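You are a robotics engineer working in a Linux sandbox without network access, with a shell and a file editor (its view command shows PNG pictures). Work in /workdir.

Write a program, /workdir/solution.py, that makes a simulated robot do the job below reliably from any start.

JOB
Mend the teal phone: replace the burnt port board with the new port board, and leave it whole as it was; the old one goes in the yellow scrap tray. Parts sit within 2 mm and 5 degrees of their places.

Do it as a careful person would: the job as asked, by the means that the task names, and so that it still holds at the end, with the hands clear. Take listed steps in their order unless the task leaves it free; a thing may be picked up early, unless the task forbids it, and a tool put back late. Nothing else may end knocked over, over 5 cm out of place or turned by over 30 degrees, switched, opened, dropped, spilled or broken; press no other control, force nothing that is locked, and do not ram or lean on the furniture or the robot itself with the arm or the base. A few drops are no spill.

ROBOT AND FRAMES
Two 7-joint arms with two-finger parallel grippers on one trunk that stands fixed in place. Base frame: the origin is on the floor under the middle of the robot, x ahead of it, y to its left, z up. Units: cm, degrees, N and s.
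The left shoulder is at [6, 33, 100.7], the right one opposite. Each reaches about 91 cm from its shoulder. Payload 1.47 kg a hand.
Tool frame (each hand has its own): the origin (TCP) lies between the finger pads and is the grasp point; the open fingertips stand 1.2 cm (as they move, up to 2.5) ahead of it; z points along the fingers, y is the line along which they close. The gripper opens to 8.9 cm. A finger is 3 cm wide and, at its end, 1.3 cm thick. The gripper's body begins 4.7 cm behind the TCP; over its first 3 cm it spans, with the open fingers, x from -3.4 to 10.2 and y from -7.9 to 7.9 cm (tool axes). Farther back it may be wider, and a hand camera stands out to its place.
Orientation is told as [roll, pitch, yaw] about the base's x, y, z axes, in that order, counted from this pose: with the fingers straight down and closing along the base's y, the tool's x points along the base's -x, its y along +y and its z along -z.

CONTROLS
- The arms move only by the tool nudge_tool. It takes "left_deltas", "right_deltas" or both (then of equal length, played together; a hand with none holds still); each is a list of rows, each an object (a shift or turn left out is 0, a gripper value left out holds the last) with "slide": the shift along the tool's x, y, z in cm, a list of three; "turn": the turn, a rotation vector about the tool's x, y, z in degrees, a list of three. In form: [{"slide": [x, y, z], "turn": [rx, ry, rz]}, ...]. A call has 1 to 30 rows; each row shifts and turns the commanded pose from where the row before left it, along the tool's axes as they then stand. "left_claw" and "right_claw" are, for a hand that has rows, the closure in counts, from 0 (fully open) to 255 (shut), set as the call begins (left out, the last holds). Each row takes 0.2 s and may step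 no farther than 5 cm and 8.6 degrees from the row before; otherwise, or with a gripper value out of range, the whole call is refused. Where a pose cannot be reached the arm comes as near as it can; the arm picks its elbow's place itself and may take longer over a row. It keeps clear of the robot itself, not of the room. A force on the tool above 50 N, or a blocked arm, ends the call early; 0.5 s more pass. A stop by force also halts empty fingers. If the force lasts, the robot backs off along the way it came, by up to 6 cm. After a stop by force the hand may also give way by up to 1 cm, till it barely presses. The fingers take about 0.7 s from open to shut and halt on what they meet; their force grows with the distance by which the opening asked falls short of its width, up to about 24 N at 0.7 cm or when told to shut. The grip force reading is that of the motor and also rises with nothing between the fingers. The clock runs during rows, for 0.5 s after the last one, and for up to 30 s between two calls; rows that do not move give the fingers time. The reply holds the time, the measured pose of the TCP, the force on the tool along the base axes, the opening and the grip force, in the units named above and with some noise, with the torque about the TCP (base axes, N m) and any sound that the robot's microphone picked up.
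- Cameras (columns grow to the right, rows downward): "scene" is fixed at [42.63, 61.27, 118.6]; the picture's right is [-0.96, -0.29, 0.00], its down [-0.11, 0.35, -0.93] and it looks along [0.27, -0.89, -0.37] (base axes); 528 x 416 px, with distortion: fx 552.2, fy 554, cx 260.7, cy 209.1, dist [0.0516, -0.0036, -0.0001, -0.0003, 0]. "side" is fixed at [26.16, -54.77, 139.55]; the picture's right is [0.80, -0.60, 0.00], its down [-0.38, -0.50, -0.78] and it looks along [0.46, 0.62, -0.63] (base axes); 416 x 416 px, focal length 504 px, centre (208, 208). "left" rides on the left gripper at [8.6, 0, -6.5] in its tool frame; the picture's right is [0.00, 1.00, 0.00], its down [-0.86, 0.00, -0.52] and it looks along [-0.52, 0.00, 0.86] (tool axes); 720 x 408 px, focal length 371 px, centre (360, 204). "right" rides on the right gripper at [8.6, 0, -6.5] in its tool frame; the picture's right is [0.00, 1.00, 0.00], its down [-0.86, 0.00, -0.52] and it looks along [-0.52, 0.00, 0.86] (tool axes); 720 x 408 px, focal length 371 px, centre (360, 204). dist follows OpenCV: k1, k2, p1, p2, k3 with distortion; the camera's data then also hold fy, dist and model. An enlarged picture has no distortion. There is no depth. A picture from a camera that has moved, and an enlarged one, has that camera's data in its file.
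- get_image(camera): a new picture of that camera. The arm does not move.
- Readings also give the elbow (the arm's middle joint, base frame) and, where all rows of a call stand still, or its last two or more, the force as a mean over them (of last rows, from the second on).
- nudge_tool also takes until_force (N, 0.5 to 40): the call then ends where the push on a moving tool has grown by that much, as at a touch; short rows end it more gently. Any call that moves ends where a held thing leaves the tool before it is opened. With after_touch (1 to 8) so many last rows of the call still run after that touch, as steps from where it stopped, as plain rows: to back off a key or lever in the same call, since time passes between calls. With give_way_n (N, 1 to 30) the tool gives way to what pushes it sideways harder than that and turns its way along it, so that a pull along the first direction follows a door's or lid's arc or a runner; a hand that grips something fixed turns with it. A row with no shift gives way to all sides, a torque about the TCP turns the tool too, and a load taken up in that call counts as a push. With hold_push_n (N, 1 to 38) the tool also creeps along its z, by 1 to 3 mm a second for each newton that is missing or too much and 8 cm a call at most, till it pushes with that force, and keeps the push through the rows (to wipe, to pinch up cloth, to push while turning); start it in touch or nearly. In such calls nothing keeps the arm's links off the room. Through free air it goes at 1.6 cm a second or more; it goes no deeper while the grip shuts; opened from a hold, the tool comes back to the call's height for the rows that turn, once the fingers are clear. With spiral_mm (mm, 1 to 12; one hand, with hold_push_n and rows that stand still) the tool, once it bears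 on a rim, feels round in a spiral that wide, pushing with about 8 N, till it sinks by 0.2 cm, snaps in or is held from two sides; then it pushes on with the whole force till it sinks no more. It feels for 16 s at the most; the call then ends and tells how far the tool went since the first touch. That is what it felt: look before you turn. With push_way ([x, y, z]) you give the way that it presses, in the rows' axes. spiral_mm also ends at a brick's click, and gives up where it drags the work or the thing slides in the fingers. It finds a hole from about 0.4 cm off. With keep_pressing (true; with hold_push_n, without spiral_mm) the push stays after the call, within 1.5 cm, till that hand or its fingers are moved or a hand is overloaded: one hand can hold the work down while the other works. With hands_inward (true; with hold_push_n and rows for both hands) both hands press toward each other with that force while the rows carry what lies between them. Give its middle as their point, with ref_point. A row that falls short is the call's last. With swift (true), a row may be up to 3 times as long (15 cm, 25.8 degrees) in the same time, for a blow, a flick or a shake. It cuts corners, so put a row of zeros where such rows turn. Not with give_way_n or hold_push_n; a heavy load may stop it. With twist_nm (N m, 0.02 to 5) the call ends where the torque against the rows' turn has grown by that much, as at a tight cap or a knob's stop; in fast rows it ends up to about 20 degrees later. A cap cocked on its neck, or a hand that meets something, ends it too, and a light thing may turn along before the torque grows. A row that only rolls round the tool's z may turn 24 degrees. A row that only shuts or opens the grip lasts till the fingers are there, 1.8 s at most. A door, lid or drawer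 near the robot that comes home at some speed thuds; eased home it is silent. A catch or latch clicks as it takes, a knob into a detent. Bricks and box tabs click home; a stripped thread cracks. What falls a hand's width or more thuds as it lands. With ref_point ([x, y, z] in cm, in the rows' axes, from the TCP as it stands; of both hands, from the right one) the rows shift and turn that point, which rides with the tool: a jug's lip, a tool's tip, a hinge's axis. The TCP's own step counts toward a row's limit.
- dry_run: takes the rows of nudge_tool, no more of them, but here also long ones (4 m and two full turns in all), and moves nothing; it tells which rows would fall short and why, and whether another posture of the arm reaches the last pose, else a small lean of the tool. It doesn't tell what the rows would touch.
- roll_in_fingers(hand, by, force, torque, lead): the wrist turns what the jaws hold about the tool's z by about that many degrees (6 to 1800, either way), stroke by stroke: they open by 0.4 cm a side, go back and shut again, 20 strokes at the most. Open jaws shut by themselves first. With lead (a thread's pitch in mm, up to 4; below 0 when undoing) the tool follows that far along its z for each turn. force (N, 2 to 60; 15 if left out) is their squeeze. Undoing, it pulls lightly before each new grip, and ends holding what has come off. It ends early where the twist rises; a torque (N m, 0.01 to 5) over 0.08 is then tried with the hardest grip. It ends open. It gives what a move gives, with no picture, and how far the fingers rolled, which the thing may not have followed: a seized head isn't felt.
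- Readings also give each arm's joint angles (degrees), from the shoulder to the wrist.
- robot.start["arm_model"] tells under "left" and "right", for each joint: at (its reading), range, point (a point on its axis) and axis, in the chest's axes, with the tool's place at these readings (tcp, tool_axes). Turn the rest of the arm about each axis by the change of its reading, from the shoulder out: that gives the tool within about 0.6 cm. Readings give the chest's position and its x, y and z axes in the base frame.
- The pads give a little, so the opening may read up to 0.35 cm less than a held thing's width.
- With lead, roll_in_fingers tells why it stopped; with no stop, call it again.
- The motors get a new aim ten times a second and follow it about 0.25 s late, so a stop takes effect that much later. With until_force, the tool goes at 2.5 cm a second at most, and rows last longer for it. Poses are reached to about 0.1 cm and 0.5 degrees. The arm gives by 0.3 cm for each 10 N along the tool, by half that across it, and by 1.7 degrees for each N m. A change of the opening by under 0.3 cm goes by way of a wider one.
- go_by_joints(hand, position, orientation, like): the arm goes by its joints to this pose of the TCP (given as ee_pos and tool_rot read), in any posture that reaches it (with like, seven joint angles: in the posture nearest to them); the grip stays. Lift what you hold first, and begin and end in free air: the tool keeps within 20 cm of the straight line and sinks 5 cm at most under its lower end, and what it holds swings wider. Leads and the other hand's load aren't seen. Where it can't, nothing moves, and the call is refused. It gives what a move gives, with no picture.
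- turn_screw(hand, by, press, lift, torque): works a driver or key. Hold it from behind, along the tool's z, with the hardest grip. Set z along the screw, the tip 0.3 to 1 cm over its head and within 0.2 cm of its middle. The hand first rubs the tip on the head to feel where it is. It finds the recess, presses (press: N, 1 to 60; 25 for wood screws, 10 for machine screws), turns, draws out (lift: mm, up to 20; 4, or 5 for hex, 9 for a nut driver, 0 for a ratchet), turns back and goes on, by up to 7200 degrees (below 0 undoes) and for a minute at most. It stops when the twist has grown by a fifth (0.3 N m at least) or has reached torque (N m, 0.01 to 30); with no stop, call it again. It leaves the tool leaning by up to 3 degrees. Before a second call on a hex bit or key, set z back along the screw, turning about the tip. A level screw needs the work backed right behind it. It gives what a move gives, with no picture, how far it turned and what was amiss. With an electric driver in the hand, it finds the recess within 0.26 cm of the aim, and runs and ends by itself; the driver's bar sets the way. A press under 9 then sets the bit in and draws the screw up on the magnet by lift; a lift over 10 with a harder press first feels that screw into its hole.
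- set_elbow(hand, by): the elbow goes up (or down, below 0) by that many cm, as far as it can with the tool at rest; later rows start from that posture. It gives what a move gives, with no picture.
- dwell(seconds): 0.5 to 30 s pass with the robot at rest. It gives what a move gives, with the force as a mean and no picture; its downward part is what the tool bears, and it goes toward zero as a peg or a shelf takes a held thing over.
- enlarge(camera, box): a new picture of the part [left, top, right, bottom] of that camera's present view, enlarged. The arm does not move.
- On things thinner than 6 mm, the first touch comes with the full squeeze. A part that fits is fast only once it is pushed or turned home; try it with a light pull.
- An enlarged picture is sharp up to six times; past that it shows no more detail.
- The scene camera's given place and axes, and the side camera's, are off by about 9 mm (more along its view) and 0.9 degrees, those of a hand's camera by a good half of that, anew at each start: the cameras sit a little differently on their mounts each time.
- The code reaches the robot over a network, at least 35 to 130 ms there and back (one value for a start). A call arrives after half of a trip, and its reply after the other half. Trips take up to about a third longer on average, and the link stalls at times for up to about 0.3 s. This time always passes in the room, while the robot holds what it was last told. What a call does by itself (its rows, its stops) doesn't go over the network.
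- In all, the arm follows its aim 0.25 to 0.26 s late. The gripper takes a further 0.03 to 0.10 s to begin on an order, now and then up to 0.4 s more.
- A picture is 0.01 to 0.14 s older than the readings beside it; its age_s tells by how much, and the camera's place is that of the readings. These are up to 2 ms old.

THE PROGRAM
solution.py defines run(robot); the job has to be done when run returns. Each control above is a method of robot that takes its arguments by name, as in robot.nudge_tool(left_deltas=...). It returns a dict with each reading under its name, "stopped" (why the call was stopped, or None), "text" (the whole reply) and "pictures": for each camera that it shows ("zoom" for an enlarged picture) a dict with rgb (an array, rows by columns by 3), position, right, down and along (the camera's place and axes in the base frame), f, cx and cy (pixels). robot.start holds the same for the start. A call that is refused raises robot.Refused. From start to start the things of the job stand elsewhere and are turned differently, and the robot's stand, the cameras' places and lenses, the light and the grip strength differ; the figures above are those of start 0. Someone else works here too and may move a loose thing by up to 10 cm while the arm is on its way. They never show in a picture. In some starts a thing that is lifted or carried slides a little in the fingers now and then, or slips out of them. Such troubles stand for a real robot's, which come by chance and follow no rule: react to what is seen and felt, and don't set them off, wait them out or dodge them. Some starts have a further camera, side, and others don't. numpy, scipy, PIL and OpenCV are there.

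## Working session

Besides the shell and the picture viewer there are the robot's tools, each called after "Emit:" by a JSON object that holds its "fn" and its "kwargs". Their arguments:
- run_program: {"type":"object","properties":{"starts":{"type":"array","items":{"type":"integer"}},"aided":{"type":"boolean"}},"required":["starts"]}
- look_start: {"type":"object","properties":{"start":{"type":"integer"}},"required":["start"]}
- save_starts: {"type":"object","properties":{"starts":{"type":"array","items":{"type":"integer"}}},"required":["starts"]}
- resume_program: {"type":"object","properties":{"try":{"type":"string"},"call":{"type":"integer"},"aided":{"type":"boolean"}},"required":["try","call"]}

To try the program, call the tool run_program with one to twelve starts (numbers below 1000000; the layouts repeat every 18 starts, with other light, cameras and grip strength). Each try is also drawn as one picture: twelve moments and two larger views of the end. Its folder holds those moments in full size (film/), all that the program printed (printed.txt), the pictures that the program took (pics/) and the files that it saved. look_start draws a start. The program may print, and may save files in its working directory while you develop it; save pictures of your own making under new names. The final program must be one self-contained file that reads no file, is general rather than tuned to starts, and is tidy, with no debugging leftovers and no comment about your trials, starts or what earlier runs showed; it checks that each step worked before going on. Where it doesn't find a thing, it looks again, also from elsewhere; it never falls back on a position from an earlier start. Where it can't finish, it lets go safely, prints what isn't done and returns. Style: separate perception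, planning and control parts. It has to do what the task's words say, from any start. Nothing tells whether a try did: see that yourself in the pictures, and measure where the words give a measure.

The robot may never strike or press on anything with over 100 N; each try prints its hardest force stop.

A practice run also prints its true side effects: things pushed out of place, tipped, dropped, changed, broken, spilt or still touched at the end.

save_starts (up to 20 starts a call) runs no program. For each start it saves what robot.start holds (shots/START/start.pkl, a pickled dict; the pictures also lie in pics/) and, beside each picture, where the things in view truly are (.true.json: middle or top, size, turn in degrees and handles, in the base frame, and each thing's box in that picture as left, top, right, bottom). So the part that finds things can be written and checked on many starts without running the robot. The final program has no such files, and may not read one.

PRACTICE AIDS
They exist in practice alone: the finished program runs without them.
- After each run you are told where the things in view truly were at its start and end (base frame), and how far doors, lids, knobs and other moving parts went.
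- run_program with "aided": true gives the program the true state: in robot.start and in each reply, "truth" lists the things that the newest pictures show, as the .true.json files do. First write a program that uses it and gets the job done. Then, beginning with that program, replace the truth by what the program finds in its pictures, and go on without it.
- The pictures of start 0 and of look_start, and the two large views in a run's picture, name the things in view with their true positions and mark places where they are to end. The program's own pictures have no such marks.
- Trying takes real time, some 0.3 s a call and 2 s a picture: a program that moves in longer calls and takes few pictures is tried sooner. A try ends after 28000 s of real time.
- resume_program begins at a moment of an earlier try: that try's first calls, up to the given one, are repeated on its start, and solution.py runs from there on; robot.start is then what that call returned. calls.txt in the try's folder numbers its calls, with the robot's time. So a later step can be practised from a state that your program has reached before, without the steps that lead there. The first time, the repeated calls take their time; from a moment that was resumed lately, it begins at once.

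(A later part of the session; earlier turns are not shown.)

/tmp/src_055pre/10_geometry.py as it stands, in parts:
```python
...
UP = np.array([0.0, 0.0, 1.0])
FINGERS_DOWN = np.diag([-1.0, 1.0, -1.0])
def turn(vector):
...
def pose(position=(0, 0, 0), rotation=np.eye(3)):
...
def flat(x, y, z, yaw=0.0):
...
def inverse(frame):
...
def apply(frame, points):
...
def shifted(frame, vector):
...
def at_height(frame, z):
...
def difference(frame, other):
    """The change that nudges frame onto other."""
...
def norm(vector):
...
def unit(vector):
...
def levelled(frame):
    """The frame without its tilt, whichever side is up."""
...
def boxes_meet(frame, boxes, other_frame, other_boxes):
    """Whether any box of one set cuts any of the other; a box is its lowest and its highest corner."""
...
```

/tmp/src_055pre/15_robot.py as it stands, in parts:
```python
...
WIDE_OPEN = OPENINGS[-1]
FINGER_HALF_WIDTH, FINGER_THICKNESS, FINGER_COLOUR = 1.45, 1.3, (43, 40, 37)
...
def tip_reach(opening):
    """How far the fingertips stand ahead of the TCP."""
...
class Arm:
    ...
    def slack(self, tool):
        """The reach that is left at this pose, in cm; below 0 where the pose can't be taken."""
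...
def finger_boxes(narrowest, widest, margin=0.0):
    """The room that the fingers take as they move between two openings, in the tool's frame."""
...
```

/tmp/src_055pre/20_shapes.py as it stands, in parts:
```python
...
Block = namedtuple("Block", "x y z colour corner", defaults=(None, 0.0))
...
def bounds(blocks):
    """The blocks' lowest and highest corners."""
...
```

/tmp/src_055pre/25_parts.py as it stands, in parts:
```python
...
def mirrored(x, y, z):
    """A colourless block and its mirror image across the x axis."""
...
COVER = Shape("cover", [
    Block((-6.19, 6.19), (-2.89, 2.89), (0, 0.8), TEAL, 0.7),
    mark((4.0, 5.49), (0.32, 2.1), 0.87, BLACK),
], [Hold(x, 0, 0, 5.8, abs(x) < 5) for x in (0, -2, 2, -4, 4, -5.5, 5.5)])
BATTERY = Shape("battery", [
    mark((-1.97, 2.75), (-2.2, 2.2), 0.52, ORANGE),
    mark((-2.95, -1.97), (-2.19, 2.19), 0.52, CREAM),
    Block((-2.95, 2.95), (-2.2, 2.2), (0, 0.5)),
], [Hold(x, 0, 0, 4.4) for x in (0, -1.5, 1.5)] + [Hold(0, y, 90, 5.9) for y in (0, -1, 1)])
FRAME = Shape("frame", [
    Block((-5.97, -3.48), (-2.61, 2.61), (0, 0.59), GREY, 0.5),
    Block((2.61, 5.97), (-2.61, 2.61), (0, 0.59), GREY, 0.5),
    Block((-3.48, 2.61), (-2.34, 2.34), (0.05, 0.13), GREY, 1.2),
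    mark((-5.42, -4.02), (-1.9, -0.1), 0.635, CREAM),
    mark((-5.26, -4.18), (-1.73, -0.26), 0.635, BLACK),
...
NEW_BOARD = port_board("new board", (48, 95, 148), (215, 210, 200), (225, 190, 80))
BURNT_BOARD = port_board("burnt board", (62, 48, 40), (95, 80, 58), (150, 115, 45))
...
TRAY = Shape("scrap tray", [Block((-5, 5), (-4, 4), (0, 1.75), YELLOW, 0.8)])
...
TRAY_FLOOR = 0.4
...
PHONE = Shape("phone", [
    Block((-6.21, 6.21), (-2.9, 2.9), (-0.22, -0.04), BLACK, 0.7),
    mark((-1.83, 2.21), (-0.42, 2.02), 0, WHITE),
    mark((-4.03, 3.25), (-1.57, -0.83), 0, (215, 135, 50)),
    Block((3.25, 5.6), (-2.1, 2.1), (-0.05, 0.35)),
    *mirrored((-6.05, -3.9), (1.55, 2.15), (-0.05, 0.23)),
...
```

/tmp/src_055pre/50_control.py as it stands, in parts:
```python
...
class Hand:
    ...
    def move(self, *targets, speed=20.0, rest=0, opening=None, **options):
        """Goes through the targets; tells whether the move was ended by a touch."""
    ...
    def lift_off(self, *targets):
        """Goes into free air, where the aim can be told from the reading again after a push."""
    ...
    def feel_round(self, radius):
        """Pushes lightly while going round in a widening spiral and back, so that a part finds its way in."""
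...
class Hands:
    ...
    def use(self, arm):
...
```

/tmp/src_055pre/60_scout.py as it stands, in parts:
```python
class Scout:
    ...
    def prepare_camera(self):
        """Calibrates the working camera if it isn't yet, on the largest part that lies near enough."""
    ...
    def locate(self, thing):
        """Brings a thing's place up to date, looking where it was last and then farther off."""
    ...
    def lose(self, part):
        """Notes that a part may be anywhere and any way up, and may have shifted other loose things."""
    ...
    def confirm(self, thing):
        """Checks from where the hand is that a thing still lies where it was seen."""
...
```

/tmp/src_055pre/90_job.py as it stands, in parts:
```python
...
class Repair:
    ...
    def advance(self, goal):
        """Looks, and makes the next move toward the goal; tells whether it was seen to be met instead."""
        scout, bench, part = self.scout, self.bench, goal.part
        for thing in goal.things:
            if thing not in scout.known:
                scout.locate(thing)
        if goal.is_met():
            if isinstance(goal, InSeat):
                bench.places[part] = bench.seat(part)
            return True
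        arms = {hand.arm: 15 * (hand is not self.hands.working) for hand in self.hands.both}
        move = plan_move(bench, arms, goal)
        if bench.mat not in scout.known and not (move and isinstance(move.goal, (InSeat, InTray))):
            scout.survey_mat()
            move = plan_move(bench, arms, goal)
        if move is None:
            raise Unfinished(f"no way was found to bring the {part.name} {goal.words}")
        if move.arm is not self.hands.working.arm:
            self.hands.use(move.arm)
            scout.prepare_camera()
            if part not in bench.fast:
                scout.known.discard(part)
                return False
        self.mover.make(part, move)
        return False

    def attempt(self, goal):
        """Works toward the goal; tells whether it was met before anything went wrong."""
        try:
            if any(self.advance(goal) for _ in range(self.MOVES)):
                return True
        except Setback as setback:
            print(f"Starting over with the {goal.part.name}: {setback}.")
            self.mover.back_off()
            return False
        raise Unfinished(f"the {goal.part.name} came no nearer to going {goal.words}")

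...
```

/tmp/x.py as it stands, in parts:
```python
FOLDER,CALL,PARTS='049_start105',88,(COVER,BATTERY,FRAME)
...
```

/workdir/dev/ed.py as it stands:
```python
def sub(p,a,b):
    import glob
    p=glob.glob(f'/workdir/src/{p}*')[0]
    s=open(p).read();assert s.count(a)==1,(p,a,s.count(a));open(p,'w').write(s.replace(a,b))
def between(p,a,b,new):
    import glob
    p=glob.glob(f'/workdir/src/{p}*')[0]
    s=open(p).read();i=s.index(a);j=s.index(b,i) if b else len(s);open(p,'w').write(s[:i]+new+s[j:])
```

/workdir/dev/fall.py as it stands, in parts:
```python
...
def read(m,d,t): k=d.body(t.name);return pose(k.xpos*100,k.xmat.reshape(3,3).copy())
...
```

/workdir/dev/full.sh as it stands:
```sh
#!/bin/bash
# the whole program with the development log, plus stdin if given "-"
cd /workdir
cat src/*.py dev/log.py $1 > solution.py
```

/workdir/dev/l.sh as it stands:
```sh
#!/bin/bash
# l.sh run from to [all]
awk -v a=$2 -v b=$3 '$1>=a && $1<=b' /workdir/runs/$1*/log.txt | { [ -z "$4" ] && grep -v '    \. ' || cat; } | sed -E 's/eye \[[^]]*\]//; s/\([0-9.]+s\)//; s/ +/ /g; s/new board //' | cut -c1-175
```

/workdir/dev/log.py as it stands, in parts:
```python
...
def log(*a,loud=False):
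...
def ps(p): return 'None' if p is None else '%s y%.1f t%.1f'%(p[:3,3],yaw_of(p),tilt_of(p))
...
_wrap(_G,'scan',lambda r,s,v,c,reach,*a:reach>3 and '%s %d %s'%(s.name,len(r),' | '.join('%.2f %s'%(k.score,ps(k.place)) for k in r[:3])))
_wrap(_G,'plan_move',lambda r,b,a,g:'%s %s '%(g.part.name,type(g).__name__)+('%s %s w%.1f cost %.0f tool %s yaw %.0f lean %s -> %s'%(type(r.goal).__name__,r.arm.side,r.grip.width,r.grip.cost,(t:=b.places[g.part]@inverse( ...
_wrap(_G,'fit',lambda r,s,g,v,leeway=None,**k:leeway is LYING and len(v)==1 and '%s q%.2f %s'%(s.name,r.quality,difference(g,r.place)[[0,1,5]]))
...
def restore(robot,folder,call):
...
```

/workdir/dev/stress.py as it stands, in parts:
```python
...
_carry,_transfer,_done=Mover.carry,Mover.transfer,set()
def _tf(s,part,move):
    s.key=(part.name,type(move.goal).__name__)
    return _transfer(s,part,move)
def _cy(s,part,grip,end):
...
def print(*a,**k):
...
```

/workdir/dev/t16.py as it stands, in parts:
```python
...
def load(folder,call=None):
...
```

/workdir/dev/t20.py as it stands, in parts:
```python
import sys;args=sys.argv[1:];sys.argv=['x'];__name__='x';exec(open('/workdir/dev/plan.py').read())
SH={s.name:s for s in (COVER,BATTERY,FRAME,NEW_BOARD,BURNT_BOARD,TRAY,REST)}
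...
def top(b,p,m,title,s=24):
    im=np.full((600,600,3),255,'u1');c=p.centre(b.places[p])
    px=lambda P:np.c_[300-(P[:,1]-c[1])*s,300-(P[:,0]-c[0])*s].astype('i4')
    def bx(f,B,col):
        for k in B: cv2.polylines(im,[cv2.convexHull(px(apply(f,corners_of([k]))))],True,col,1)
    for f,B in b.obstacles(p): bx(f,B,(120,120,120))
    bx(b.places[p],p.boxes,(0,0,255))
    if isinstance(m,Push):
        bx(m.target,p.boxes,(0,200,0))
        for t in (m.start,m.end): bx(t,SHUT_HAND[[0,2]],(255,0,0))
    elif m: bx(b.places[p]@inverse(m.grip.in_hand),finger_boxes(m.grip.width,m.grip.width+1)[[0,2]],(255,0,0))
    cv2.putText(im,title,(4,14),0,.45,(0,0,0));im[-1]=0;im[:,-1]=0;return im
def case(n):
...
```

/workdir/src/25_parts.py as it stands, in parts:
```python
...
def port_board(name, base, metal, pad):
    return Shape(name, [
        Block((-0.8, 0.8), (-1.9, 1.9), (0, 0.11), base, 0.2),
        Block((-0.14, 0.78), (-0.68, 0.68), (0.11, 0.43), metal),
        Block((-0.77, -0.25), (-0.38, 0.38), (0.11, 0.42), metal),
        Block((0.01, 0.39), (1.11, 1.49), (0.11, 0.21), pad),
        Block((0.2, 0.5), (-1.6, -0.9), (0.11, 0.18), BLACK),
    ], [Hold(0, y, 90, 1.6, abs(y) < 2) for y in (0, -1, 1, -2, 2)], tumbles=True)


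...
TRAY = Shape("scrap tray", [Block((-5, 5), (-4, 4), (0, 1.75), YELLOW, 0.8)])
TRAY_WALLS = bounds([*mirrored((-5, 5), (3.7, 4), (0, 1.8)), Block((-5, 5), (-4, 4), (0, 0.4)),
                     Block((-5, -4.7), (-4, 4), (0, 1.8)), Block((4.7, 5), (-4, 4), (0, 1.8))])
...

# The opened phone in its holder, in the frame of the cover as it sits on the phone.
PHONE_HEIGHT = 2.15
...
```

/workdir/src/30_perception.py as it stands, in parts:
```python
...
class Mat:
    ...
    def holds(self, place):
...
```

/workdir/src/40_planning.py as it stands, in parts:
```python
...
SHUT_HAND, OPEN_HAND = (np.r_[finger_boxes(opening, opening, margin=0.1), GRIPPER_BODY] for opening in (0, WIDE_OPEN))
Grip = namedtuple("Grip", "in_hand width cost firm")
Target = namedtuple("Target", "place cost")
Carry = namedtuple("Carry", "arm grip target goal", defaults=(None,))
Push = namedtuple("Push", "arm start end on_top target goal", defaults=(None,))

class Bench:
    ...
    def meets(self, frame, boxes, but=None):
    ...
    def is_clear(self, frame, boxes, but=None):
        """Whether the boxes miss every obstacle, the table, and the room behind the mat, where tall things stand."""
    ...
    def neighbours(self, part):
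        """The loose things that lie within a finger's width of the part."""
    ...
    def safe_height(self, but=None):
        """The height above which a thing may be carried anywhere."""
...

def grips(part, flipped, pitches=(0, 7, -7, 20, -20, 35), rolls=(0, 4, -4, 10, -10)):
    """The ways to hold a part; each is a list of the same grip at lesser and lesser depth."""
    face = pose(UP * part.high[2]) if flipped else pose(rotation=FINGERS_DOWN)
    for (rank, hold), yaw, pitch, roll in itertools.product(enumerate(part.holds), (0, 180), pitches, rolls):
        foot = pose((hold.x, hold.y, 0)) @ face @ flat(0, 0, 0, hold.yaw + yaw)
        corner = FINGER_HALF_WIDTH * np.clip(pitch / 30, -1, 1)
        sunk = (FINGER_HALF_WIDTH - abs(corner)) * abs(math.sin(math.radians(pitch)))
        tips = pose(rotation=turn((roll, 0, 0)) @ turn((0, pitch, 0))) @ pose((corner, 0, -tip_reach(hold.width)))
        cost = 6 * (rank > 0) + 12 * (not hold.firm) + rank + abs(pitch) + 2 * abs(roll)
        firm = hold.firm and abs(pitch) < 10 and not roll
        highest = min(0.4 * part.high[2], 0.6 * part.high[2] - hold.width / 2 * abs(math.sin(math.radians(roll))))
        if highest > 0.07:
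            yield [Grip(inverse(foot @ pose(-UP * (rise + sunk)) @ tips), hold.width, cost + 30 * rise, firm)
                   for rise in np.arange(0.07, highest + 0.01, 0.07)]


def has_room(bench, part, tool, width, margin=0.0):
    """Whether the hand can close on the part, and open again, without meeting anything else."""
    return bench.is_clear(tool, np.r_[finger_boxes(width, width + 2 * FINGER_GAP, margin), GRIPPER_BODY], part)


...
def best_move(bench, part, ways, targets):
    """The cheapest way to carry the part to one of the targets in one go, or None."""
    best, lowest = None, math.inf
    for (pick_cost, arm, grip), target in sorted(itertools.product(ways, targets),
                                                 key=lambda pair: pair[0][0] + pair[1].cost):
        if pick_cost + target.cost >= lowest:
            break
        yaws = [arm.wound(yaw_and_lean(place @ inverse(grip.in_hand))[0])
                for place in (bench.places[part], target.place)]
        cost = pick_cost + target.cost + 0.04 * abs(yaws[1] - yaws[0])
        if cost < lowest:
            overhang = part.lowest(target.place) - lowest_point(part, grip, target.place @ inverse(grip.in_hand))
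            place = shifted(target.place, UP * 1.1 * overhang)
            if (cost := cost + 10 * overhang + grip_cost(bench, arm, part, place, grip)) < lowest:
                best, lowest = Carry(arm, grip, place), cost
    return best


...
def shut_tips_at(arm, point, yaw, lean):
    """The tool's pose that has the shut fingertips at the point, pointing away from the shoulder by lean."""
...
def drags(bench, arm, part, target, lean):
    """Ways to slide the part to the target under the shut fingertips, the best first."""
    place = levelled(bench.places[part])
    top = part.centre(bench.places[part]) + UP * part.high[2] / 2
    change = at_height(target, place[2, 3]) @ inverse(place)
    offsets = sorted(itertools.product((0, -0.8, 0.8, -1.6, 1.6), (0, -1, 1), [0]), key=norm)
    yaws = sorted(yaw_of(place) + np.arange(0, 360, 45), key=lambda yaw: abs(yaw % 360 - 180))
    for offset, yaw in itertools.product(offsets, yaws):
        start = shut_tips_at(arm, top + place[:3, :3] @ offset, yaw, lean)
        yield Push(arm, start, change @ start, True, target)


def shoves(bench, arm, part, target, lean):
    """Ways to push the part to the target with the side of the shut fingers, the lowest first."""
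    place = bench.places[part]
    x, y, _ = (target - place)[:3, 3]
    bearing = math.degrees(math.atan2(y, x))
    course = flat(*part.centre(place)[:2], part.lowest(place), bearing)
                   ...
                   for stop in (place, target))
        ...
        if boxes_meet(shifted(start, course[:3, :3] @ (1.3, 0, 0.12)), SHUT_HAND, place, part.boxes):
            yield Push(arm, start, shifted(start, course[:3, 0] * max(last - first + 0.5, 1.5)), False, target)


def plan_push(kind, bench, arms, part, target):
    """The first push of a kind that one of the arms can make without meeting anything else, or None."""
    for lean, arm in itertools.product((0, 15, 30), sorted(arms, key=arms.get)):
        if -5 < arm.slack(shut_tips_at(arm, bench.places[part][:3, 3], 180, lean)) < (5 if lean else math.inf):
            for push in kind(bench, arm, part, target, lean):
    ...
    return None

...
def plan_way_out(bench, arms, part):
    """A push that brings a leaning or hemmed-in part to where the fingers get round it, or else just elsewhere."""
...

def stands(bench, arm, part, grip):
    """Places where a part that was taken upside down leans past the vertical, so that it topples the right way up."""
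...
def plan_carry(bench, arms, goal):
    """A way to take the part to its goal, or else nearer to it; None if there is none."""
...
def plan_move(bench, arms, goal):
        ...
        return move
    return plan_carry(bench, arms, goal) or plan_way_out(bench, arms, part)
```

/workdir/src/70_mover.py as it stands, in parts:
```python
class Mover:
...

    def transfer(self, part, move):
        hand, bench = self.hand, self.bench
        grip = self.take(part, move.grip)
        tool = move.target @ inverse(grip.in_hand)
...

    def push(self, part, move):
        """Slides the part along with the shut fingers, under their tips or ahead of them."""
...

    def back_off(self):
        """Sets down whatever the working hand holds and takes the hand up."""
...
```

View /workdir/pics/a.png

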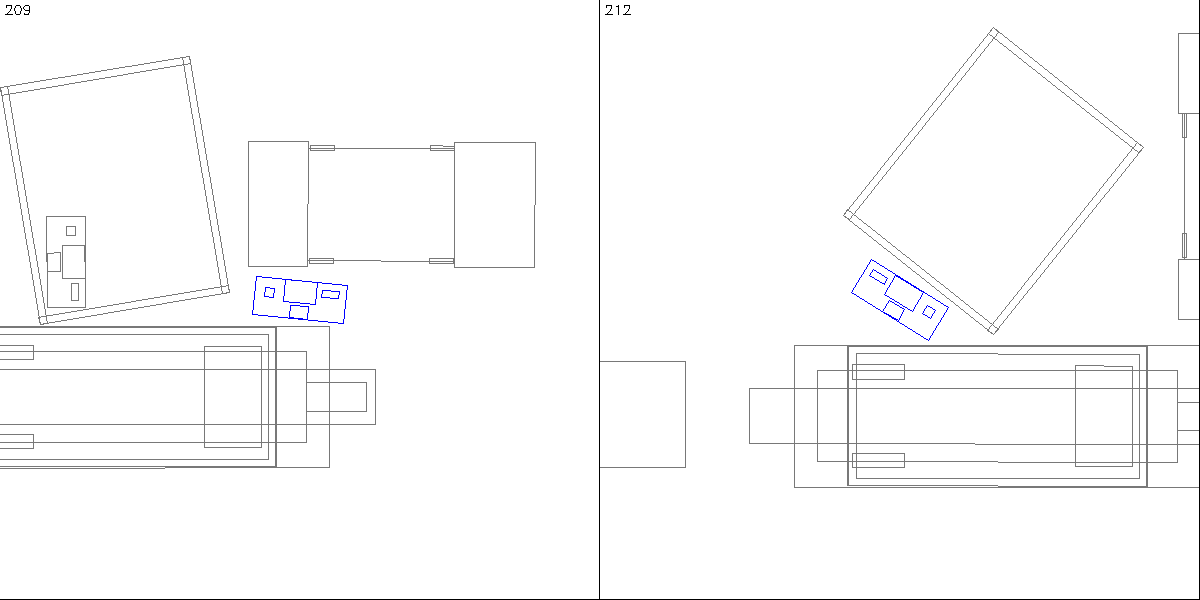

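```bash
cd /workdir/dev; cat > /tmp/e.py <<'EOF'
import sys;sys.path.insert(0,'/workdir/dev')
from ed import *
sub('40','''Carry = namedtuple("Carry", "arm grip target goal", defaults=(None,))
Push = namedtuple("Push", "arm start end on_top target goal", defaults=(None,))''','''Carry = namedtuple("Carry", "arm thing grip target goal", defaults=(None,))
Push = namedtuple("Push", "arm thing start end on_top target goal", defaults=(None,))''')
sub('40','Carry(arm, grip, place)','Carry(arm, part, grip, place)')
sub('40','Push(arm, start, change @ start, True, target)','Push(arm, part, start, change @ start, True, target)')
sub('40','''            yield Push(arm, start, shifted(start, course[:3, 0] * max(last - first + 0.5, 1.5)), False, target)

''','''            yield Push(arm, part, start, shifted(start, course[:3, 0] * max(last - first + 0.5, 1.5)), False, target)


def hooks(bench, arm, tray, target, lean):
    """Ways to draw the tray along one of its axes by the wall, with the shut fingers inside it."""
    place = bench.places[tray]
    way = (target - place)[:3, 3]
    to_wall = np.abs(unit(way) @ place[:3, :3]) @ tray.high - TRAY_WALL - FINGER_HALF_WIDTH
    for yaw in math.degrees(math.atan2(way[1], way[0])) + np.array([0, 180]):
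        start = shut_tips_at(arm, place[:3, 3] + UP * (TRAY_FLOOR + BURNT_BOARD.high[2] + 0.2), yaw, lean)
        yield Push(arm, tray, start, shifted(start, way + unit(way) * to_wall), False, target)

''')
sub('40','''def stands(bench''','''def plan_clearing(bench, arms, part):
    """A push that takes a neighbour away from a part that is hemmed in; the tray may be shifted only once."""
    def gap(thing, place):
        centre = apply(inverse(place), part.centre(bench.places[part]))
        return norm(np.maximum(np.abs(centre) - thing.high, 0)[:2])

    kinds, options = {COVER: drags, BATTERY: drags, FRAME: drags}, []
    if all(push.thing is not TRAY for push in bench.pushes):
        kinds[TRAY] = hooks
    for thing, way in itertools.product(bench.neighbours(part), ((3, 0, 0), (-3, 0, 0), (0, 3, 0), (0, -3, 0))):
        place = bench.places[thing]
        target = levelled(place) @ pose(way)
        before, after, lifted = gap(thing, place), gap(thing, target), shifted(target, 0.2 * UP)
        if thing in kinds and after > before + 0.5 and not boxes_meet(lifted, thing.boxes, bench.phone, PHONE.boxes):
            options.append((3 * before - after + bench.meets(lifted, thing.boxes, thing), thing, target))
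    pushes = (plan_push(kinds[thing], bench, arms, thing, target)
              for _, thing, target in sorted(options, key=lambda option: option[0]) if bench.mat.holds(target))
    return next(filter(None, pushes), None)


def stands(bench''')
sub('40','''    return plan_carry(bench, arms, goal) or plan_way_out(bench, arms, part)
''','''    return plan_carry(bench, arms, goal) or plan_way_out(bench, arms, part) or plan_clearing(bench, arms, part)
''')
between('25','TRAY_WALLS =','# The opened phone','''TRAY_WALL, TRAY_FLOOR = 0.3, 0.4
TRAY_WALLS = bounds([*mirrored((-5, 5), (4 - TRAY_WALL, 4), (0, 1.8)), Block((-5, 5), (-4, 4), (0, TRAY_FLOOR)),
                     Block((-5, TRAY_WALL - 5), (-4, 4), (0, 1.8)), Block((5 - TRAY_WALL, 5), (-4, 4), (0, 1.8))])

''')
sub('70','''    def transfer(self, part, move):
        hand, bench = self.hand, self.bench
''','''    def transfer(self, move):
        hand, bench, part = self.hand, self.bench, move.thing
''')
between('70','    def push(self','    def back_off','''    def push(self, move):
        """Slides a thing along with the shut fingers, under their tips or ahead of them."""
        hand, bench, thing = self.hand, self.bench, move.thing
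        above = at_height(move.start, bench.safe_height() + 3.5)
        hand.move(shifted(above, 2 * UP), above, rest=1, opening=WIDE_OPEN)
        self.scout.confirm(thing)
        bench.pushes.append(move)
        bench.misses_in_a_row = 0
        hand.move(rest=4, opening=0)
        hand.move(shifted(move.start, -UP * 0.8 * move.on_top), speed=1.5, until_force=2)
        how = {"hold_push_n": 1 + thing.radius} if move.on_top else {"until_force": 6}
        hand.move(at_height(move.end, hand.aim[2, 3]), speed=1.5, rest=1, **how)
        bench.places[thing] = move.target
        if move.goal:
            hand.feel_round(0.3)
        else:
            self.scout.lose(thing)
        hand.lift_off(at_height(hand.aim, above[2, 3] + 1))

    def make(self, move):
        self.scout.known -= {move.thing, self.bench.mat}
        self.push(move) if isinstance(move, Push) else self.transfer(move)

''')
sub('90','''        for thing in goal.things:
''','''        for thing in [*goal.things, *scout.lost]:
''')
between('90','''            if part not in bench.fast:
                scout.known.discard(part)''','    def attempt','''            scout.known -= {move.thing} - bench.fast
        if move.thing in scout.known:
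            self.mover.make(move)
        else:
            scout.locate(move.thing)
        return False

''')
EOF
python /tmp/e.py; python - <<'EOF'
s=open('/workdir/dev/stress.py').read().replace("def _tf(s,part,move):\n    s.key=(part.name","def _tf(s,move):\n    s.key=(move.thing.name").replace("_transfer(s,part,move)","_transfer(s,move)");open('/workdir/dev/stress.py','w').write(s)
s=open('/workdir/dev/log.py').read().replace("'%s %s %s -> %s'%('drag' if r.on_top else 'shove',","'%s %s %s %s -> %s'%('drag' if r.on_top else 'shove',r.thing.name,");open('/workdir/dev/log.py','w').write(s)
EOF
sed -i 's/    bx(b.places\[p\],p.boxes,(0,0,255))/    bx(b.places[p],p.boxes,(0,0,255));p=m.thing if m else p/' t20.py; python t20.py show; sed -n 8,45p ../src/90_job.py
```

```text
209 <class 'x.Push'> 16.21117925643921
212 <class 'NoneType'> 17.96850299835205
    ATTEMPTS, MOVES = 12, 20

    def __init__(self, hands):
        self.hands, self.scout = hands, Scout(hands)
        self.bench = self.scout.find_everything()
        self.mover = Mover(hands, self.scout)

    def advance(self, goal):
        """Looks, and makes the next move toward the goal; tells whether it was seen to be met instead."""
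        scout, bench, part = self.scout, self.bench, goal.part
        for thing in [*goal.things, *scout.lost]:
            if thing not in scout.known:
                scout.locate(thing)
        if goal.is_met():
            if isinstance(goal, InSeat):
                bench.places[part] = bench.seat(part)
            return True
        arms = {hand.arm: 15 * (hand is not self.hands.working) for hand in self.hands.both}
        move = plan_move(bench, arms, goal)
        if bench.mat not in scout.known and not (move and isinstance(move.goal, (InSeat, InTray))):
            scout.survey_mat()
            move = plan_move(bench, arms, goal)
        if move is None:
            raise Unfinished(f"no way was found to bring the {part.name} {goal.words}")
        if move.arm is not self.hands.working.arm:
            self.hands.use(move.arm)
            scout.prepare_camera()
            scout.known -= {move.thing} - bench.fast
        if move.thing in scout.known:
            self.mover.make(move)
        else:
            scout.locate(move.thing)
        return False

    def attempt(self, goal):
        """Works toward the goal; tells whether it was met before anything went wrong."""
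        try:
            if any(self.advance(goal) for _ in range(self.MOVES)):
```

View /workdir/pics/a.png

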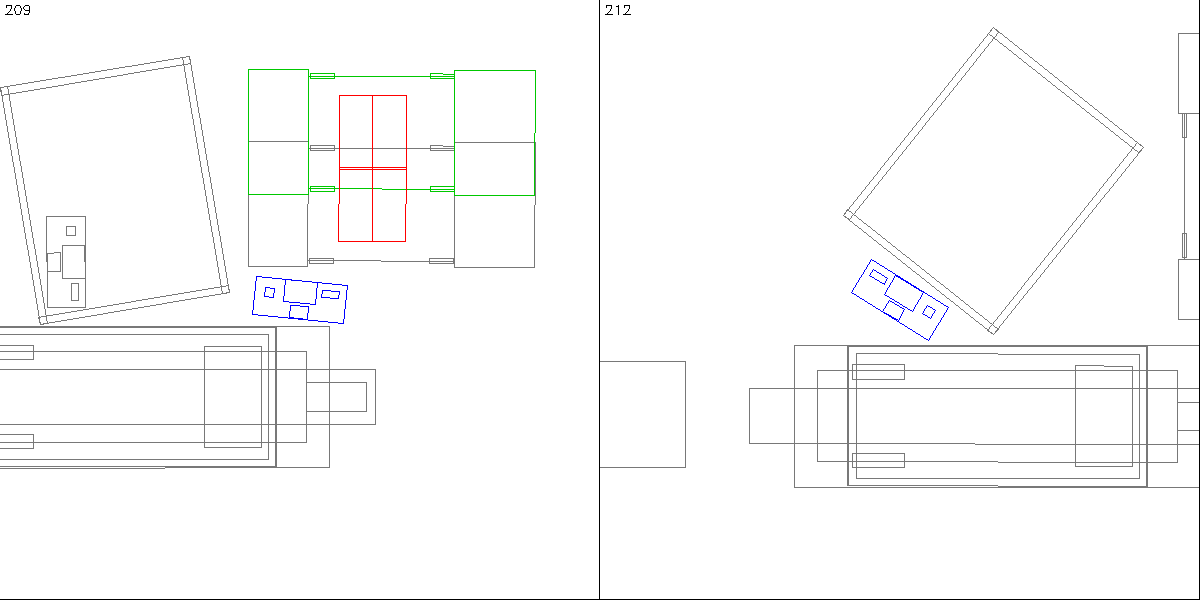

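```bash
cd /workdir/dev; cat > /tmp/t.py <<'EOF'
import sys;sys.argv=['x'];exec(open('/workdir/dev/t20.py').read())
b,g=case(212);P=b.places[TRAY];print([t.name for t in b.neighbours(BURNT_BOARD)],b.mat.low,b.mat.high)
tg=P@pose((-3,0,0));print(ps(tg),b.mat.holds(tg))
for lean in (0,15,30):
  for a in A:
    print(lean,a.side,a.slack(shut_tips_at(a,P[:3,3],180,lean)),[[(round(a.slack(shifted(t,2*UP)),1),b.is_clear(t,SHUT_HAND,TRAY)) for t in (p.start,p.end)] for p in hooks(b,a,TRAY,tg,lean)])
EOF
python /tmp/t.py
```

```text
['scrap tray'] [ 47.491 -31.961] [76.491 24.039]
[70.14 -5.65 74.18] y141 t0 True
0 left 0.26579785660919697 [[(-99.0, True), (-99.0, True)], [(0.2, True), (-6.0, True)]]
0 right 3.858764133906149 [[(3.8, True), (0.8, True)], [(3.8, True), (0.8, True)]]
15 left 7.0003155370170305 [[(-99.0, True), (-99.0, True)], [(7.0, True), (0.8, True)]]
15 right 10.593547941265754 [[(10.6, True), (7.6, True)], [(10.6, True), (7.6, True)]]
30 left 12.458609246882943 [[(-99.0, True), (-99.0, False)], [(12.7, True), (6.5, True)]]
30 right 16.029426298679738 [[(16.3, True), (13.3, False)], [(16.3, True), (13.3, True)]]
```

```bash
cd /workdir/dev; cat > /tmp/e.py <<'EOF'
import sys;sys.path.insert(0,'/workdir/dev')
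from ed import *
sub('40','< (5 if lean else math.inf):','< (14 if lean else math.inf):')
EOF
python /tmp/e.py; python t20.py show; python - <<'EOF'
import pickle
for r in ('055_start209','055_start212'): print(sorted(pickle.load(open(f'/workdir/runs/{r}/states.pkl','rb')))[-4:])
EOF
cat ex4.py | head -30
```

```text
209 <class 'x.Push'> 4.925122976303101
212 <class 'x.Push'> 43.83721876144409
[209, 225, 252, 270]
[114, 143, 149, 164]
def run(robot):
    r=restore(robot,FOLDER,CALL)
    for part,name,xy,k in SC:
        if not scenario(r,Aside(r.bench,part),name,xy,**k): break
    log('END')
```

View /workdir/pics/a.png

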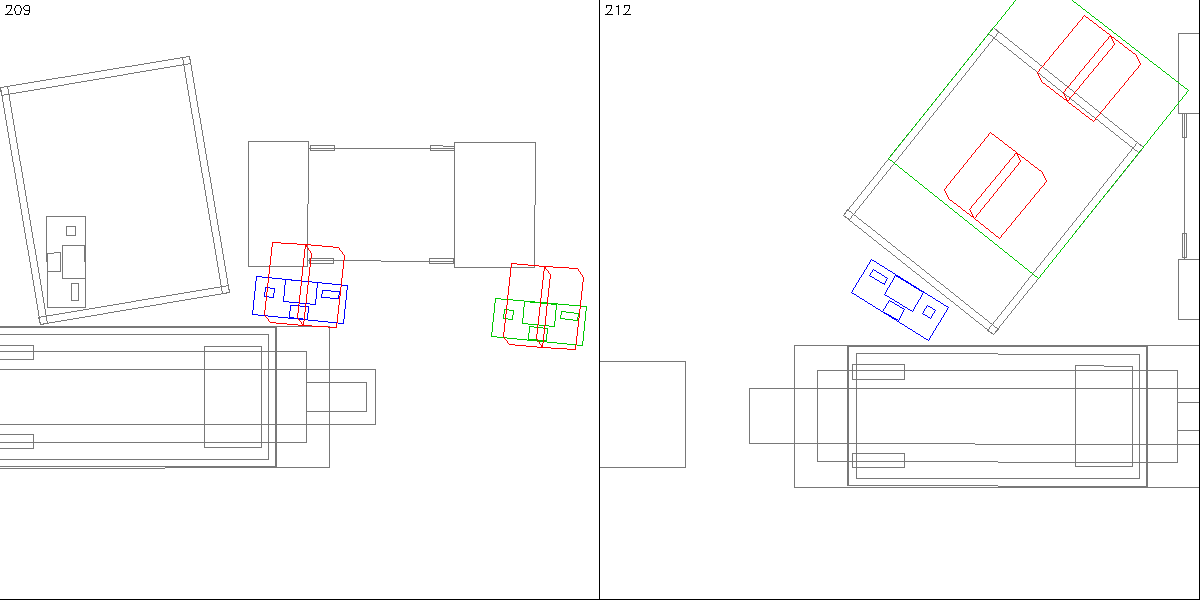

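```bash
cd /workdir; cat > dev/ex7.py <<'EOF'
def run(robot):
    r=restore(robot,FOLDER,CALL)
    try: r.run();print('whole')
    except (Unfinished,Setback) as e: print('FAILED',e)
    log('END')
EOF
(cat dev/ex7.py; echo "FOLDER,CALL='055_start212',164") > /tmp/x.py; dev/full.sh /tmp/x.py
```

```text
(no output)
```

Emit:
{"fn": "resume_program", "kwargs": {"try": "055_start212", "call": 164}}

```text
start 212: the program ran to its end; ended at 762 s after 327 calls; force stops 0; side effects: none; picture: runs/056_start212/film.png
truly, at the start (base frame, cm): new port board middle [59.0, -26.9, 75.6], turned -17.0 degrees; teal back cover middle [58.0, -4.0, 76.8], turned -90.0 degrees; scrap top [67.8, -3.8, 74.6], turned 142.0 degrees; board rest middle [59.0, -26.9, 74.8], turned -107.0 degrees; yellow scrap tray middle [67.8, -3.8, 75.1], turned 142.0 degrees; orange phone middle [54.0, -46.0, 74.6], turned -86.0 degrees
truly, at the end (base frame, cm): new port board middle [58.0, 1.0, 76.6], turned -90.0 degrees; teal back cover middle [58.0, -4.0, 76.8], turned -90.0 degrees; burnt port board middle [67.7, -3.7, 74.8], turned -38.0 degrees; scrap top [67.6, -3.6, 74.6], turned 142.0 degrees; yellow scrap tray middle [67.6, -3.6, 75.1], turned 142.0 degrees; phone leaflet middle [89.5, -2.4, 87.3], turned -90.0 degrees; board rest middle [59.0, -26.9, 74.8], turned -107.0 degrees; screen carton middle [90.0, -35.0, 77.0], turned -88.0 degrees; new phone screen middle [69.0, -47.0, 75.6], turned 90.0 degrees; screen rest middle [69.0, -47.0, 74.8], turned -90.0 degrees
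368 SETBACK in advance the fingers missed the part
Starting over with the burnt board: the fingers missed the part.
392 SETBACK in advance the fingers missed the part
Starting over with the burnt board: the fingers missed the part.
416 SETBACK in advance the fingers missed the part
Starting over with the burnt board: the fingers missed the part.
489 SETBACK in advance the fingers missed the part
Starting over with the burnt board: the fingers missed the part.
514 SETBACK in advance the part slipped out of the fingers
Starting over with the burnt board: the part slipped out of the fingers.
whole
```

```bash
cd /workdir; dev/l.sh 056 0 420 | grep -v ' fit '| head -24; (cat dev/ex7.py; echo "FOLDER,CALL='055_start209',270") > /tmp/x.py; dev/full.sh /tmp/x.py
```

```text
 265.3 c170 p3 identify cover q0.87 [ 67.1 -25.05 74.16] y-89.6 t0.0 
 270.8 c174 p5 scan burnt board 4 0.41 [63.01 0.52 74.61] y-45.0 t180.0 | 0.14 [55.41 -5.23 75.81] y0.0 t180.0 | 0.12 [55.41 -2.01 75.81] y0.0 t180.0 
 280.2 c180 p8 identify burnt board q0.76 [62.98 0.59 74.22] y-51.2 t0.0 
 288.8 c186 p11 identify scrap tray q0.78 [67.81 -3.75 74.16] y141.4 t0.0 
 288.8 c186 p11 advance DONE cover Aside 
 297.1 c192 p14 identify battery q0.96 [58.06 11.97 74.18] y-90.0 t0.0 
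 297.1 c192 p14 advance DONE battery Aside 
 306.3 c198 p17 identify frame q0.90 [ 68.1 -14.18 74.18] y-1.2 t0.0 
 306.3 c198 p17 advance DONE frame Aside 
 306.3 c198 p17 plan_move burnt board InTray drag burnt board right [63.26 1.84 77.1 ] y38.8 t180.0 -> [65.07 6.51 77.1 ] y38.8 t180.0 
 314.8 c202 p19 plan_move burnt board InTray drag burnt board right [63.26 1.84 77.1 ] y38.8 t180.0 -> [65.07 6.51 77.1 ] y38.8 t180.0 
 339.4 c214 p23 identify scrap tray q0.93 [67.81 -3.76 74.16] y141.4 t0.0 
 343.0 c218 p25 scan burnt board 5 0.47 [64.33 3.87 74.61] y-45.0 t180.0 | 0.15 [54.89 -6.26 74.61] y0.0 t180.0 | 0.13 [54.89 -2.34 74.61] y0.0 t180.0 
 352.6 c224 p28 identify burnt board q0.77 [64.31 3.78 74.3 ] y-47.9 t4.4 
 352.6 c224 p28 plan_move burnt board InTray InTray right w1.6 cost 33 tool [65.67 5.3 77.09] yaw -138 lean [ 1. -8.] -> [67.31 -4.39 74.58] y-38.6 t0.0 
 367.8 c234 p29 SETBACK in advance the fingers missed the part
 378.9 c241 p32 identify burnt board q0.79 [64.31 3.74 74.22] y-48.0 t0.0 
 378.9 c241 p32 plan_move burnt board InTray InTray right w1.6 cost 46 tool [65.83 5.12 77.2 ] yaw -138 lean [ 13. -15.] -> [67.81 -3.76 74.58] y-128.6 t0.0 
 391.9 c250 p33 SETBACK in advance the fingers missed the part
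 403.4 c257 p36 identify burnt board q0.82 [64.24 3.83 74.22] y-46.7 t0.0 
 403.4 c257 p36 plan_move burnt board InTray InTray right w1.6 cost 44 tool [65.74 5.24 77.13] yaw -137 lean [ 14. -15.] -> [67.31 -4.39 74.58] y-38.6 t0.0 
 415.8 c265 p37 SETBACK in advance the fingers missed the part
```

Emit:
{"fn": "resume_program", "kwargs": {"try": "055_start209", "call": 270}}

```text
start 209: the program ran to its end; ended at 727 s after 189 calls; force stops 0; side effects: none; picture: runs/057_start209/film.png
truly, at the start (base frame, cm): new port board middle [64.6, -17.3, 75.6], turned -9.0 degrees; teal back cover middle [58.0, 11.0, 76.8], turned -90.0 degrees; scrap top [66.6, 11.5, 74.6], turned 10.0 degrees; orange phone middle [54.0, -31.0, 74.6], turned -86.0 degrees; board rest middle [64.6, -17.3, 74.8], turned -99.0 degrees; yellow scrap tray middle [66.6, 11.5, 75.1], turned 10.0 degrees; new phone screen middle [69.0, -32.0, 75.6], turned 90.0 degrees; screen rest middle [69.0, -32.0, 74.8], turned -90.0 degrees
truly, at the end (base frame, cm): new port board middle [58.0, 16.0, 76.6], turned -90.0 degrees; grey speaker frame middle [58.0, 11.0, 76.7], turned -90.0 degrees; teal back cover middle [58.0, 11.0, 76.8], turned -90.0 degrees; burnt port board middle [63.9, 13.9, 74.8], turned -78.0 degrees; scrap top [66.6, 11.5, 74.6], turned 10.0 degrees; yellow scrap tray middle [66.6, 11.5, 75.1], turned 10.0 degrees; phone leaflet middle [89.6, 12.8, 87.3], turned -90.0 degrees; board rest middle [64.6, -17.3, 74.8], turned -99.0 degrees; orange phone middle [54.0, -31.0, 74.6], turned -86.0 degrees; screen press middle [57.5, -51.0, 76.5], turned -90.0 degrees; screen carton middle [90.0, -20.0, 77.0], turned -88.0 degrees
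512 SETBACK in advance the fingers missed the part
Starting over with the new board: the fingers missed the part.
whole
```

```bash
cd /workdir; dev/l.sh 057 0 620 | grep -v ' fit '| head -24
```

```text
 412.4 c272 p0 go_to right (34, 42, 103, 90) 
 414.8 c273 p0 go_to left (52, 20, 100, 90) 
 423.5 c279 p3 identify cover q0.88 [60.88 31.27 74.19] y-90.1 t0.0 
 428.0 c283 p5 scan 3 0.29 [62.7 3.13 74.62] y-15.0 t180.0 | 0.16 [62.24 0.82 74.62] y0.0 t180.0 | 0.14 [62.93 5.2 74.62] y0.0 t180.0 
 437.3 c289 p8 identify q0.84 [62.61 2.99 74.23] y-13.9 t0.0 
 445.7 c295 p11 identify frame q0.67 [56.22 -7.89 74.12] y-90.0 t0.0 
 454.8 c301 p14 identify scrap tray q0.73 [66.61 11.49 74.18] y9.8 t0.0 
 454.8 c301 p14 advance DONE cover Aside 
 463.6 c307 p17 identify battery q0.96 [67.01 21.08 74.18] y-90.6 t0.0 
 463.6 c307 p17 advance DONE battery Aside 
 463.6 c307 p17 advance DONE frame Aside 
 472.6 c313 p20 identify burnt board q0.65 [63.96 13.84 74.61] y-78.3 t0.0 
 472.6 c313 p20 advance DONE burnt board InTray 
 472.6 c313 p20 plan_move InSeat NoneType left w1.6 cost 45 tool [62.12 1. 77.22] yaw 256 lean [-19. 5.] -> [65.99 3.01 74.19] y0.0 t0.0 
 489.5 c317 p22 plan_move InSeat NoneType left w1.6 cost 45 tool [62.12 1. 77.22] yaw 256 lean [-19. 5.] -> [67.99 4.01 74.19] y0.0 t0.0 
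 512.3 c326 p23 SETBACK in advance the fingers missed the part
 522.6 c333 p26 identify q0.87 [62.64 3.01 74.22] y-12.9 t0.0 
 522.6 c333 p26 plan_move InSeat NoneType left w1.6 cost 43 tool [62.18 1.01 77.13] yaw 77 lean [-19. 4.] -> [67.99 4.01 74.19] y0.0 t0.0 
 536.6 c337 p28 plan_move InSeat NoneType left w1.6 cost 43 tool [62.18 1.01 77.13] yaw 77 lean [-19. 4.] -> [67.99 4.01 74.19] y0.0 t0.0 
 576.0 c356 p32 identify q0.84 [67.9 4.05 74.23] y-0.2 t0.0 
 576.0 c356 p32 plan_move InSeat InSeat left w1.6 cost 2 tool [67.9 4.05 76.8 ] yaw 270 lean [-0. 0.] -> [57.99 15.98 76.34] y-90.0 t0.0 
 605.6 c374 p33 feel_round [58.02 15.96 78.96] F [-0.7, 0.9, 2.2] 
 605.6 c374 p33 seat clicked False miss [-0. -0.02 0.01] 
 616.3 c382 p36 identify q0.83 [57.98 15.97 76.4 ] y-90.1 t0.0 
```

```bash
cd /workdir/dev; cat > /tmp/e.py <<'EOF'
import sys;sys.path.insert(0,'/workdir/dev')
from ed import *
between('40','def grips(','def has_room','''def bites(part, grip):
    """Whether both fingers close on at least a millimetre of the part's height."""
    pads = finger_boxes(grip.width - 0.3, grip.width)[::2] - 0.1 * UP
    return all(boxes_meet(grip.in_hand, part.boxes, np.eye(4), pad[None]) for pad in pads)


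def grips(part, flipped, pitches=(0, 7, -7, 20, -20, 35), rolls=(0, 4, -4, 10, -10)):
    """The ways to hold a part; each is a list of the same grip at lesser and lesser depth."""
    face = pose(UP * part.high[2]) if flipped else pose(rotation=FINGERS_DOWN)
    for (rank, hold), yaw, pitch, roll in itertools.product(enumerate(part.holds), (0, 180), pitches, rolls):
        foot = pose((hold.x, hold.y, 0)) @ face @ flat(0, 0, 0, hold.yaw + yaw)
        corner = FINGER_HALF_WIDTH * np.clip(pitch / 30, -1, 1)
        sunk = (FINGER_HALF_WIDTH - abs(corner)) * abs(math.sin(math.radians(pitch)))
        tips = pose(rotation=turn((roll, 0, 0)) @ turn((0, pitch, 0))) @ pose((corner, 0, -tip_reach(hold.width)))
        cost = 6 * (rank > 0) + 12 * (not hold.firm) + rank + abs(pitch) + 2 * abs(roll)
        firm = hold.firm and abs(pitch) < 10 and not roll
        highest = min(0.4 * part.high[2], 0.6 * part.high[2] - hold.width / 2 * abs(math.sin(math.radians(roll))))
        depths = (Grip(inverse(foot @ pose(-UP * (rise + sunk)) @ tips), hold.width, cost + 30 * rise, firm)
                  for rise in np.arange(0.07, highest + 0.01, 0.07))
        if biting := [grip for grip in depths if bites(part, grip)]:
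            yield biting


''')
sub('25','abs(y) < 2) for y in (0, -1, 1, -2, 2)]','abs(y) < 1.5) for y in (0, -1, 1, -1.6, 1.6)]')
EOF
python /tmp/e.py; cat > /tmp/t.py <<'EOF'
import sys;sys.path.insert(0,'/workdir/dev')
from geo import *
for p,f in ((NEW_BOARD,False),(NEW_BOARD,True),(BATTERY,False),(FRAME,False),(COVER,False)):
    H=p.holds;print(p.name,f);t=time.time();n=len(list(grips(p,f)));print(n,time.time()-t)
    for h in H:
        p.holds=[h]
        print('  ',h[:3],' '.join('%d:'%pi+'/'.join(''.join(str(len(d)) for d in grips(p,f,[pi],[r])) or '-' for r in (0,4,10)) for pi in (0,7,-7,20,-20,35,62)))
    p.holds=H
EOF
python /tmp/t.py
```

```text
new board False
136 0.29574155807495117
   (0, 0, 90) 0:22/22/11 7:22/22/11 -7:22/22/11 20:22/22/11 -20:22/22/11 35:22/22/11 62:22/22/11
   (0, -1, 90) 0:22/22/11 7:12/2/1 -7:21/21/1 20:-/-/1 -20:-/-/- 35:-/-/- 62:1/2/1
   (0, 1, 90) 0:22/22/11 7:21/21/1 -7:12/2/1 20:-/-/- -20:-/-/1 35:-/-/- 62:1/-/-
   (0, -1.6, 90) 0:22/22/11 7:-/-/1 -7:-/-/- 20:-/-/- -20:-/-/- 35:-/-/- 62:-/-/-
   (0, 1.6, 90) 0:22/22/11 7:-/-/- -7:-/-/1 20:-/-/- -20:-/-/- 35:-/-/- 62:-/-/-
new board True
300 0.38677287101745605
   (0, 0, 90) 0:22/22/11 7:22/22/11 -7:22/22/11 20:22/22/11 -20:22/22/11 35:22/22/11 62:22/22/11
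   (0, -1, 90) 0:22/22/11 7:22/22/11 -7:22/22/11 20:22/22/11 -20:22/22/11 35:22/22/11 62:22/22/11
   (0, 1, 90) 0:22/22/11 7:22/22/11 -7:22/22/11 20:22/22/11 -20:22/22/11 35:22/22/11 62:22/22/11
   (0, -1.6, 90) 0:22/22/11 7:22/22/11 -7:22/22/11 20:22/22/11 -20:22/22/11 35:22/22/11 62:22/22/11
   (0, 1.6, 90) 0:22/22/11 7:22/22/11 -7:22/22/11 20:22/22/11 -20:22/22/11 35:22/22/11 62:22/22/11
battery False
216 0.2772340774536133
   (0, 0, 0) 0:22/22/- 7:22/22/- -7:22/22/- 20:22/22/- -20:22/22/- 35:22/22/- 62:22/22/-
   (-1.5, 0, 0) 0:22/22/- 7:22/22/- -7:22/22/- 20:22/22/- -20:22/22/- 35:22/22/- 62:22/22/-
   (1.5, 0, 0) 0:22/22/- 7:22/22/- -7:22/22/- 20:22/22/- -20:22/22/- 35:22/22/- 62:22/22/-
   (0, 0, 90) 0:22/11/- 7:22/11/- -7:22/11/- 20:22/11/- -20:22/11/- 35:22/11/- 62:22/11/-
   (0, -1, 90) 0:22/11/- 7:22/11/- -7:22/11/- 20:22/11/- -20:22/11/- 35:22/11/- 62:22/11/-
   (0, 1, 90) 0:22/11/- 7:22/11/- -7:22/11/- 20:22/11/- -20:22/11/- 35:22/11/- 62:22/11/-
frame False
144 0.22883152961730957
   (4.3, 0, 0) 0:33/22/- 7:33/22/- -7:33/22/- 20:33/22/- -20:33/22/- 35:33/22/- 62:33/22/-
   (-4.7, 0, 0) 0:33/22/- 7:33/22/- -7:33/22/- 20:33/22/- -20:33/22/- 35:33/22/- 62:33/22/-
   (5.6, 0, 0) 0:33/22/- 7:33/22/- -7:33/22/- 20:33/22/- -20:33/22/- 35:33/22/- 62:33/22/-
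   (-5.6, 0, 0) 0:33/22/- 7:33/22/- -7:33/22/- 20:33/22/- -20:33/22/- 35:33/22/- 62:33/22/-
cover False
252 0.8289437294006348
   (0, 0, 0) 0:44/44/- 7:44/44/- -7:44/44/- 20:44/44/- -20:44/44/- 35:44/44/- 62:44/44/-
   (-2, 0, 0) 0:44/44/- 7:44/44/- -7:44/44/- 20:44/44/- -20:44/44/- 35:44/44/- 62:44/44/-
   (2, 0, 0) 0:44/44/- 7:44/44/- -7:44/44/- 20:44/44/- -20:44/44/- 35:44/44/- 62:44/44/-
   (-4, 0, 0) 0:44/44/- 7:44/44/- -7:44/44/- 20:44/44/- -20:44/44/- 35:44/44/- 62:44/44/-
   (4, 0, 0) 0:44/44/- 7:44/44/- -7:44/44/- 20:44/44/- -20:44/44/- 35:44/44/- 62:44/44/-
   (-5.5, 0, 0) 0:44/44/- 7:44/44/- -7:44/44/- 20:44/44/- -20:44/44/- 35:44/44/- 62:44/44/-
   (5.5, 0, 0) 0:44/44/- 7:44/44/- -7:44/44/- 20:44/44/- -20:44/44/- 35:44/44/- 62:44/44/-
```

```bash
cd /workdir/dev; python plan2.py 1 1 > /tmp/p2b.txt 2>&1; diff <(sed 's/ [0-9]*s$//' /tmp/p2.txt) <(sed 's/ [0-9]*s$//' /tmp/p2b.txt) && echo same; cd ..; cat > dev/ex8.py <<'EOF'
def run(robot):
    r=restore(robot,'055_start212',149);b=r.bench;arms={r.hands.working.arm:0}
    for thing,kind,way in ((TRAY,hooks,(-3,0,0)),(TRAY,hooks,(0,-3,0)),(FRAME,drags,(0,-3,0)),(BATTERY,drags,(3,0,0)),(COVER,drags,(0,-3,0))):
        try:
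            r.scout.locate(thing);P=b.places[thing];arms={h.arm:15*(h is not r.hands.working) for h in r.hands.both}
            m=plan_push(kind,b,arms,thing,P@pose(way))
            if not m: print(thing.name,'no plan');continue
            r.hands.use(m.arm);r.scout.prepare_camera();r.mover.make(m);r.scout.locate(thing);print(thing.name,way,'moved',difference(P,b.places[thing]))
        except Setback: r.mover.back_off()
    log('END')
EOF
dev/full.sh dev/ex8.py
```

```text
same
```

Emit:
{"fn": "resume_program", "kwargs": {"try": "055_start212", "call": 149}}

```text
start 212: the program ran to its end; ended at 401 s after 102 calls; force stops 0; side effects: none; picture: runs/058_start212/film.png
truly, at the start (base frame, cm): new port board middle [59.0, -26.9, 75.6], turned -17.0 degrees; teal back cover middle [58.0, -4.0, 76.8], turned -90.0 degrees; scrap top [67.8, -3.8, 74.6], turned 142.0 degrees; board rest middle [59.0, -26.9, 74.8], turned -107.0 degrees; yellow scrap tray middle [67.8, -3.8, 75.1], turned 142.0 degrees; orange phone middle [54.0, -46.0, 74.6], turned -86.0 degrees
truly, at the end (base frame, cm): new port board middle [59.0, -26.9, 75.6], turned -17.0 degrees; grey speaker frame middle [67.6, -16.2, 74.5], turned 7.0 degrees; orange phone battery middle [58.2, 9.6, 74.5], turned -90.0 degrees; teal back cover middle [65.5, -25.6, 74.6], turned -89.0 degrees; burnt port board middle [58.0, 1.0, 76.6], turned -90.0 degrees; scrap top [66.7, -8.0, 74.6], turned 115.0 degrees; board rest middle [59.0, -26.9, 74.8], turned -107.0 degrees; orange phone middle [54.0, -46.0, 74.6], turned -86.0 degrees; yellow scrap tray middle [66.7, -8.0, 75.1], turned 115.0 degrees; new phone screen middle [69.0, -47.0, 75.6], turned 90.0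 degrees; screen rest middle [69.0, -47.0, 74.8], turned -90.0 degrees; screen carton middle [90.0, -35.0, 77.0], turned -88.0 degrees; phone leaflet middle [89.5, -2.4, 87.3], turned -90.0 degrees; screen press middle [57.5, -66.0, 76.5], turned -90.0 degrees; clear press plate middle [72.3, -68.0, 76.0], turned -90.0 degrees
scrap tray no plan
scrap tray (0, -3, 0) moved [  1.8   -4.04  -0.     0.    -0.01 153.25]
frame no plan
battery (3, 0, 0) moved [ 2.4   0.18  0.    0.   -0.    0.04]
cover (0, -3, 0) moved [ 0.1  -1.62  0.03 -2.44  0.05 -0.45]
```

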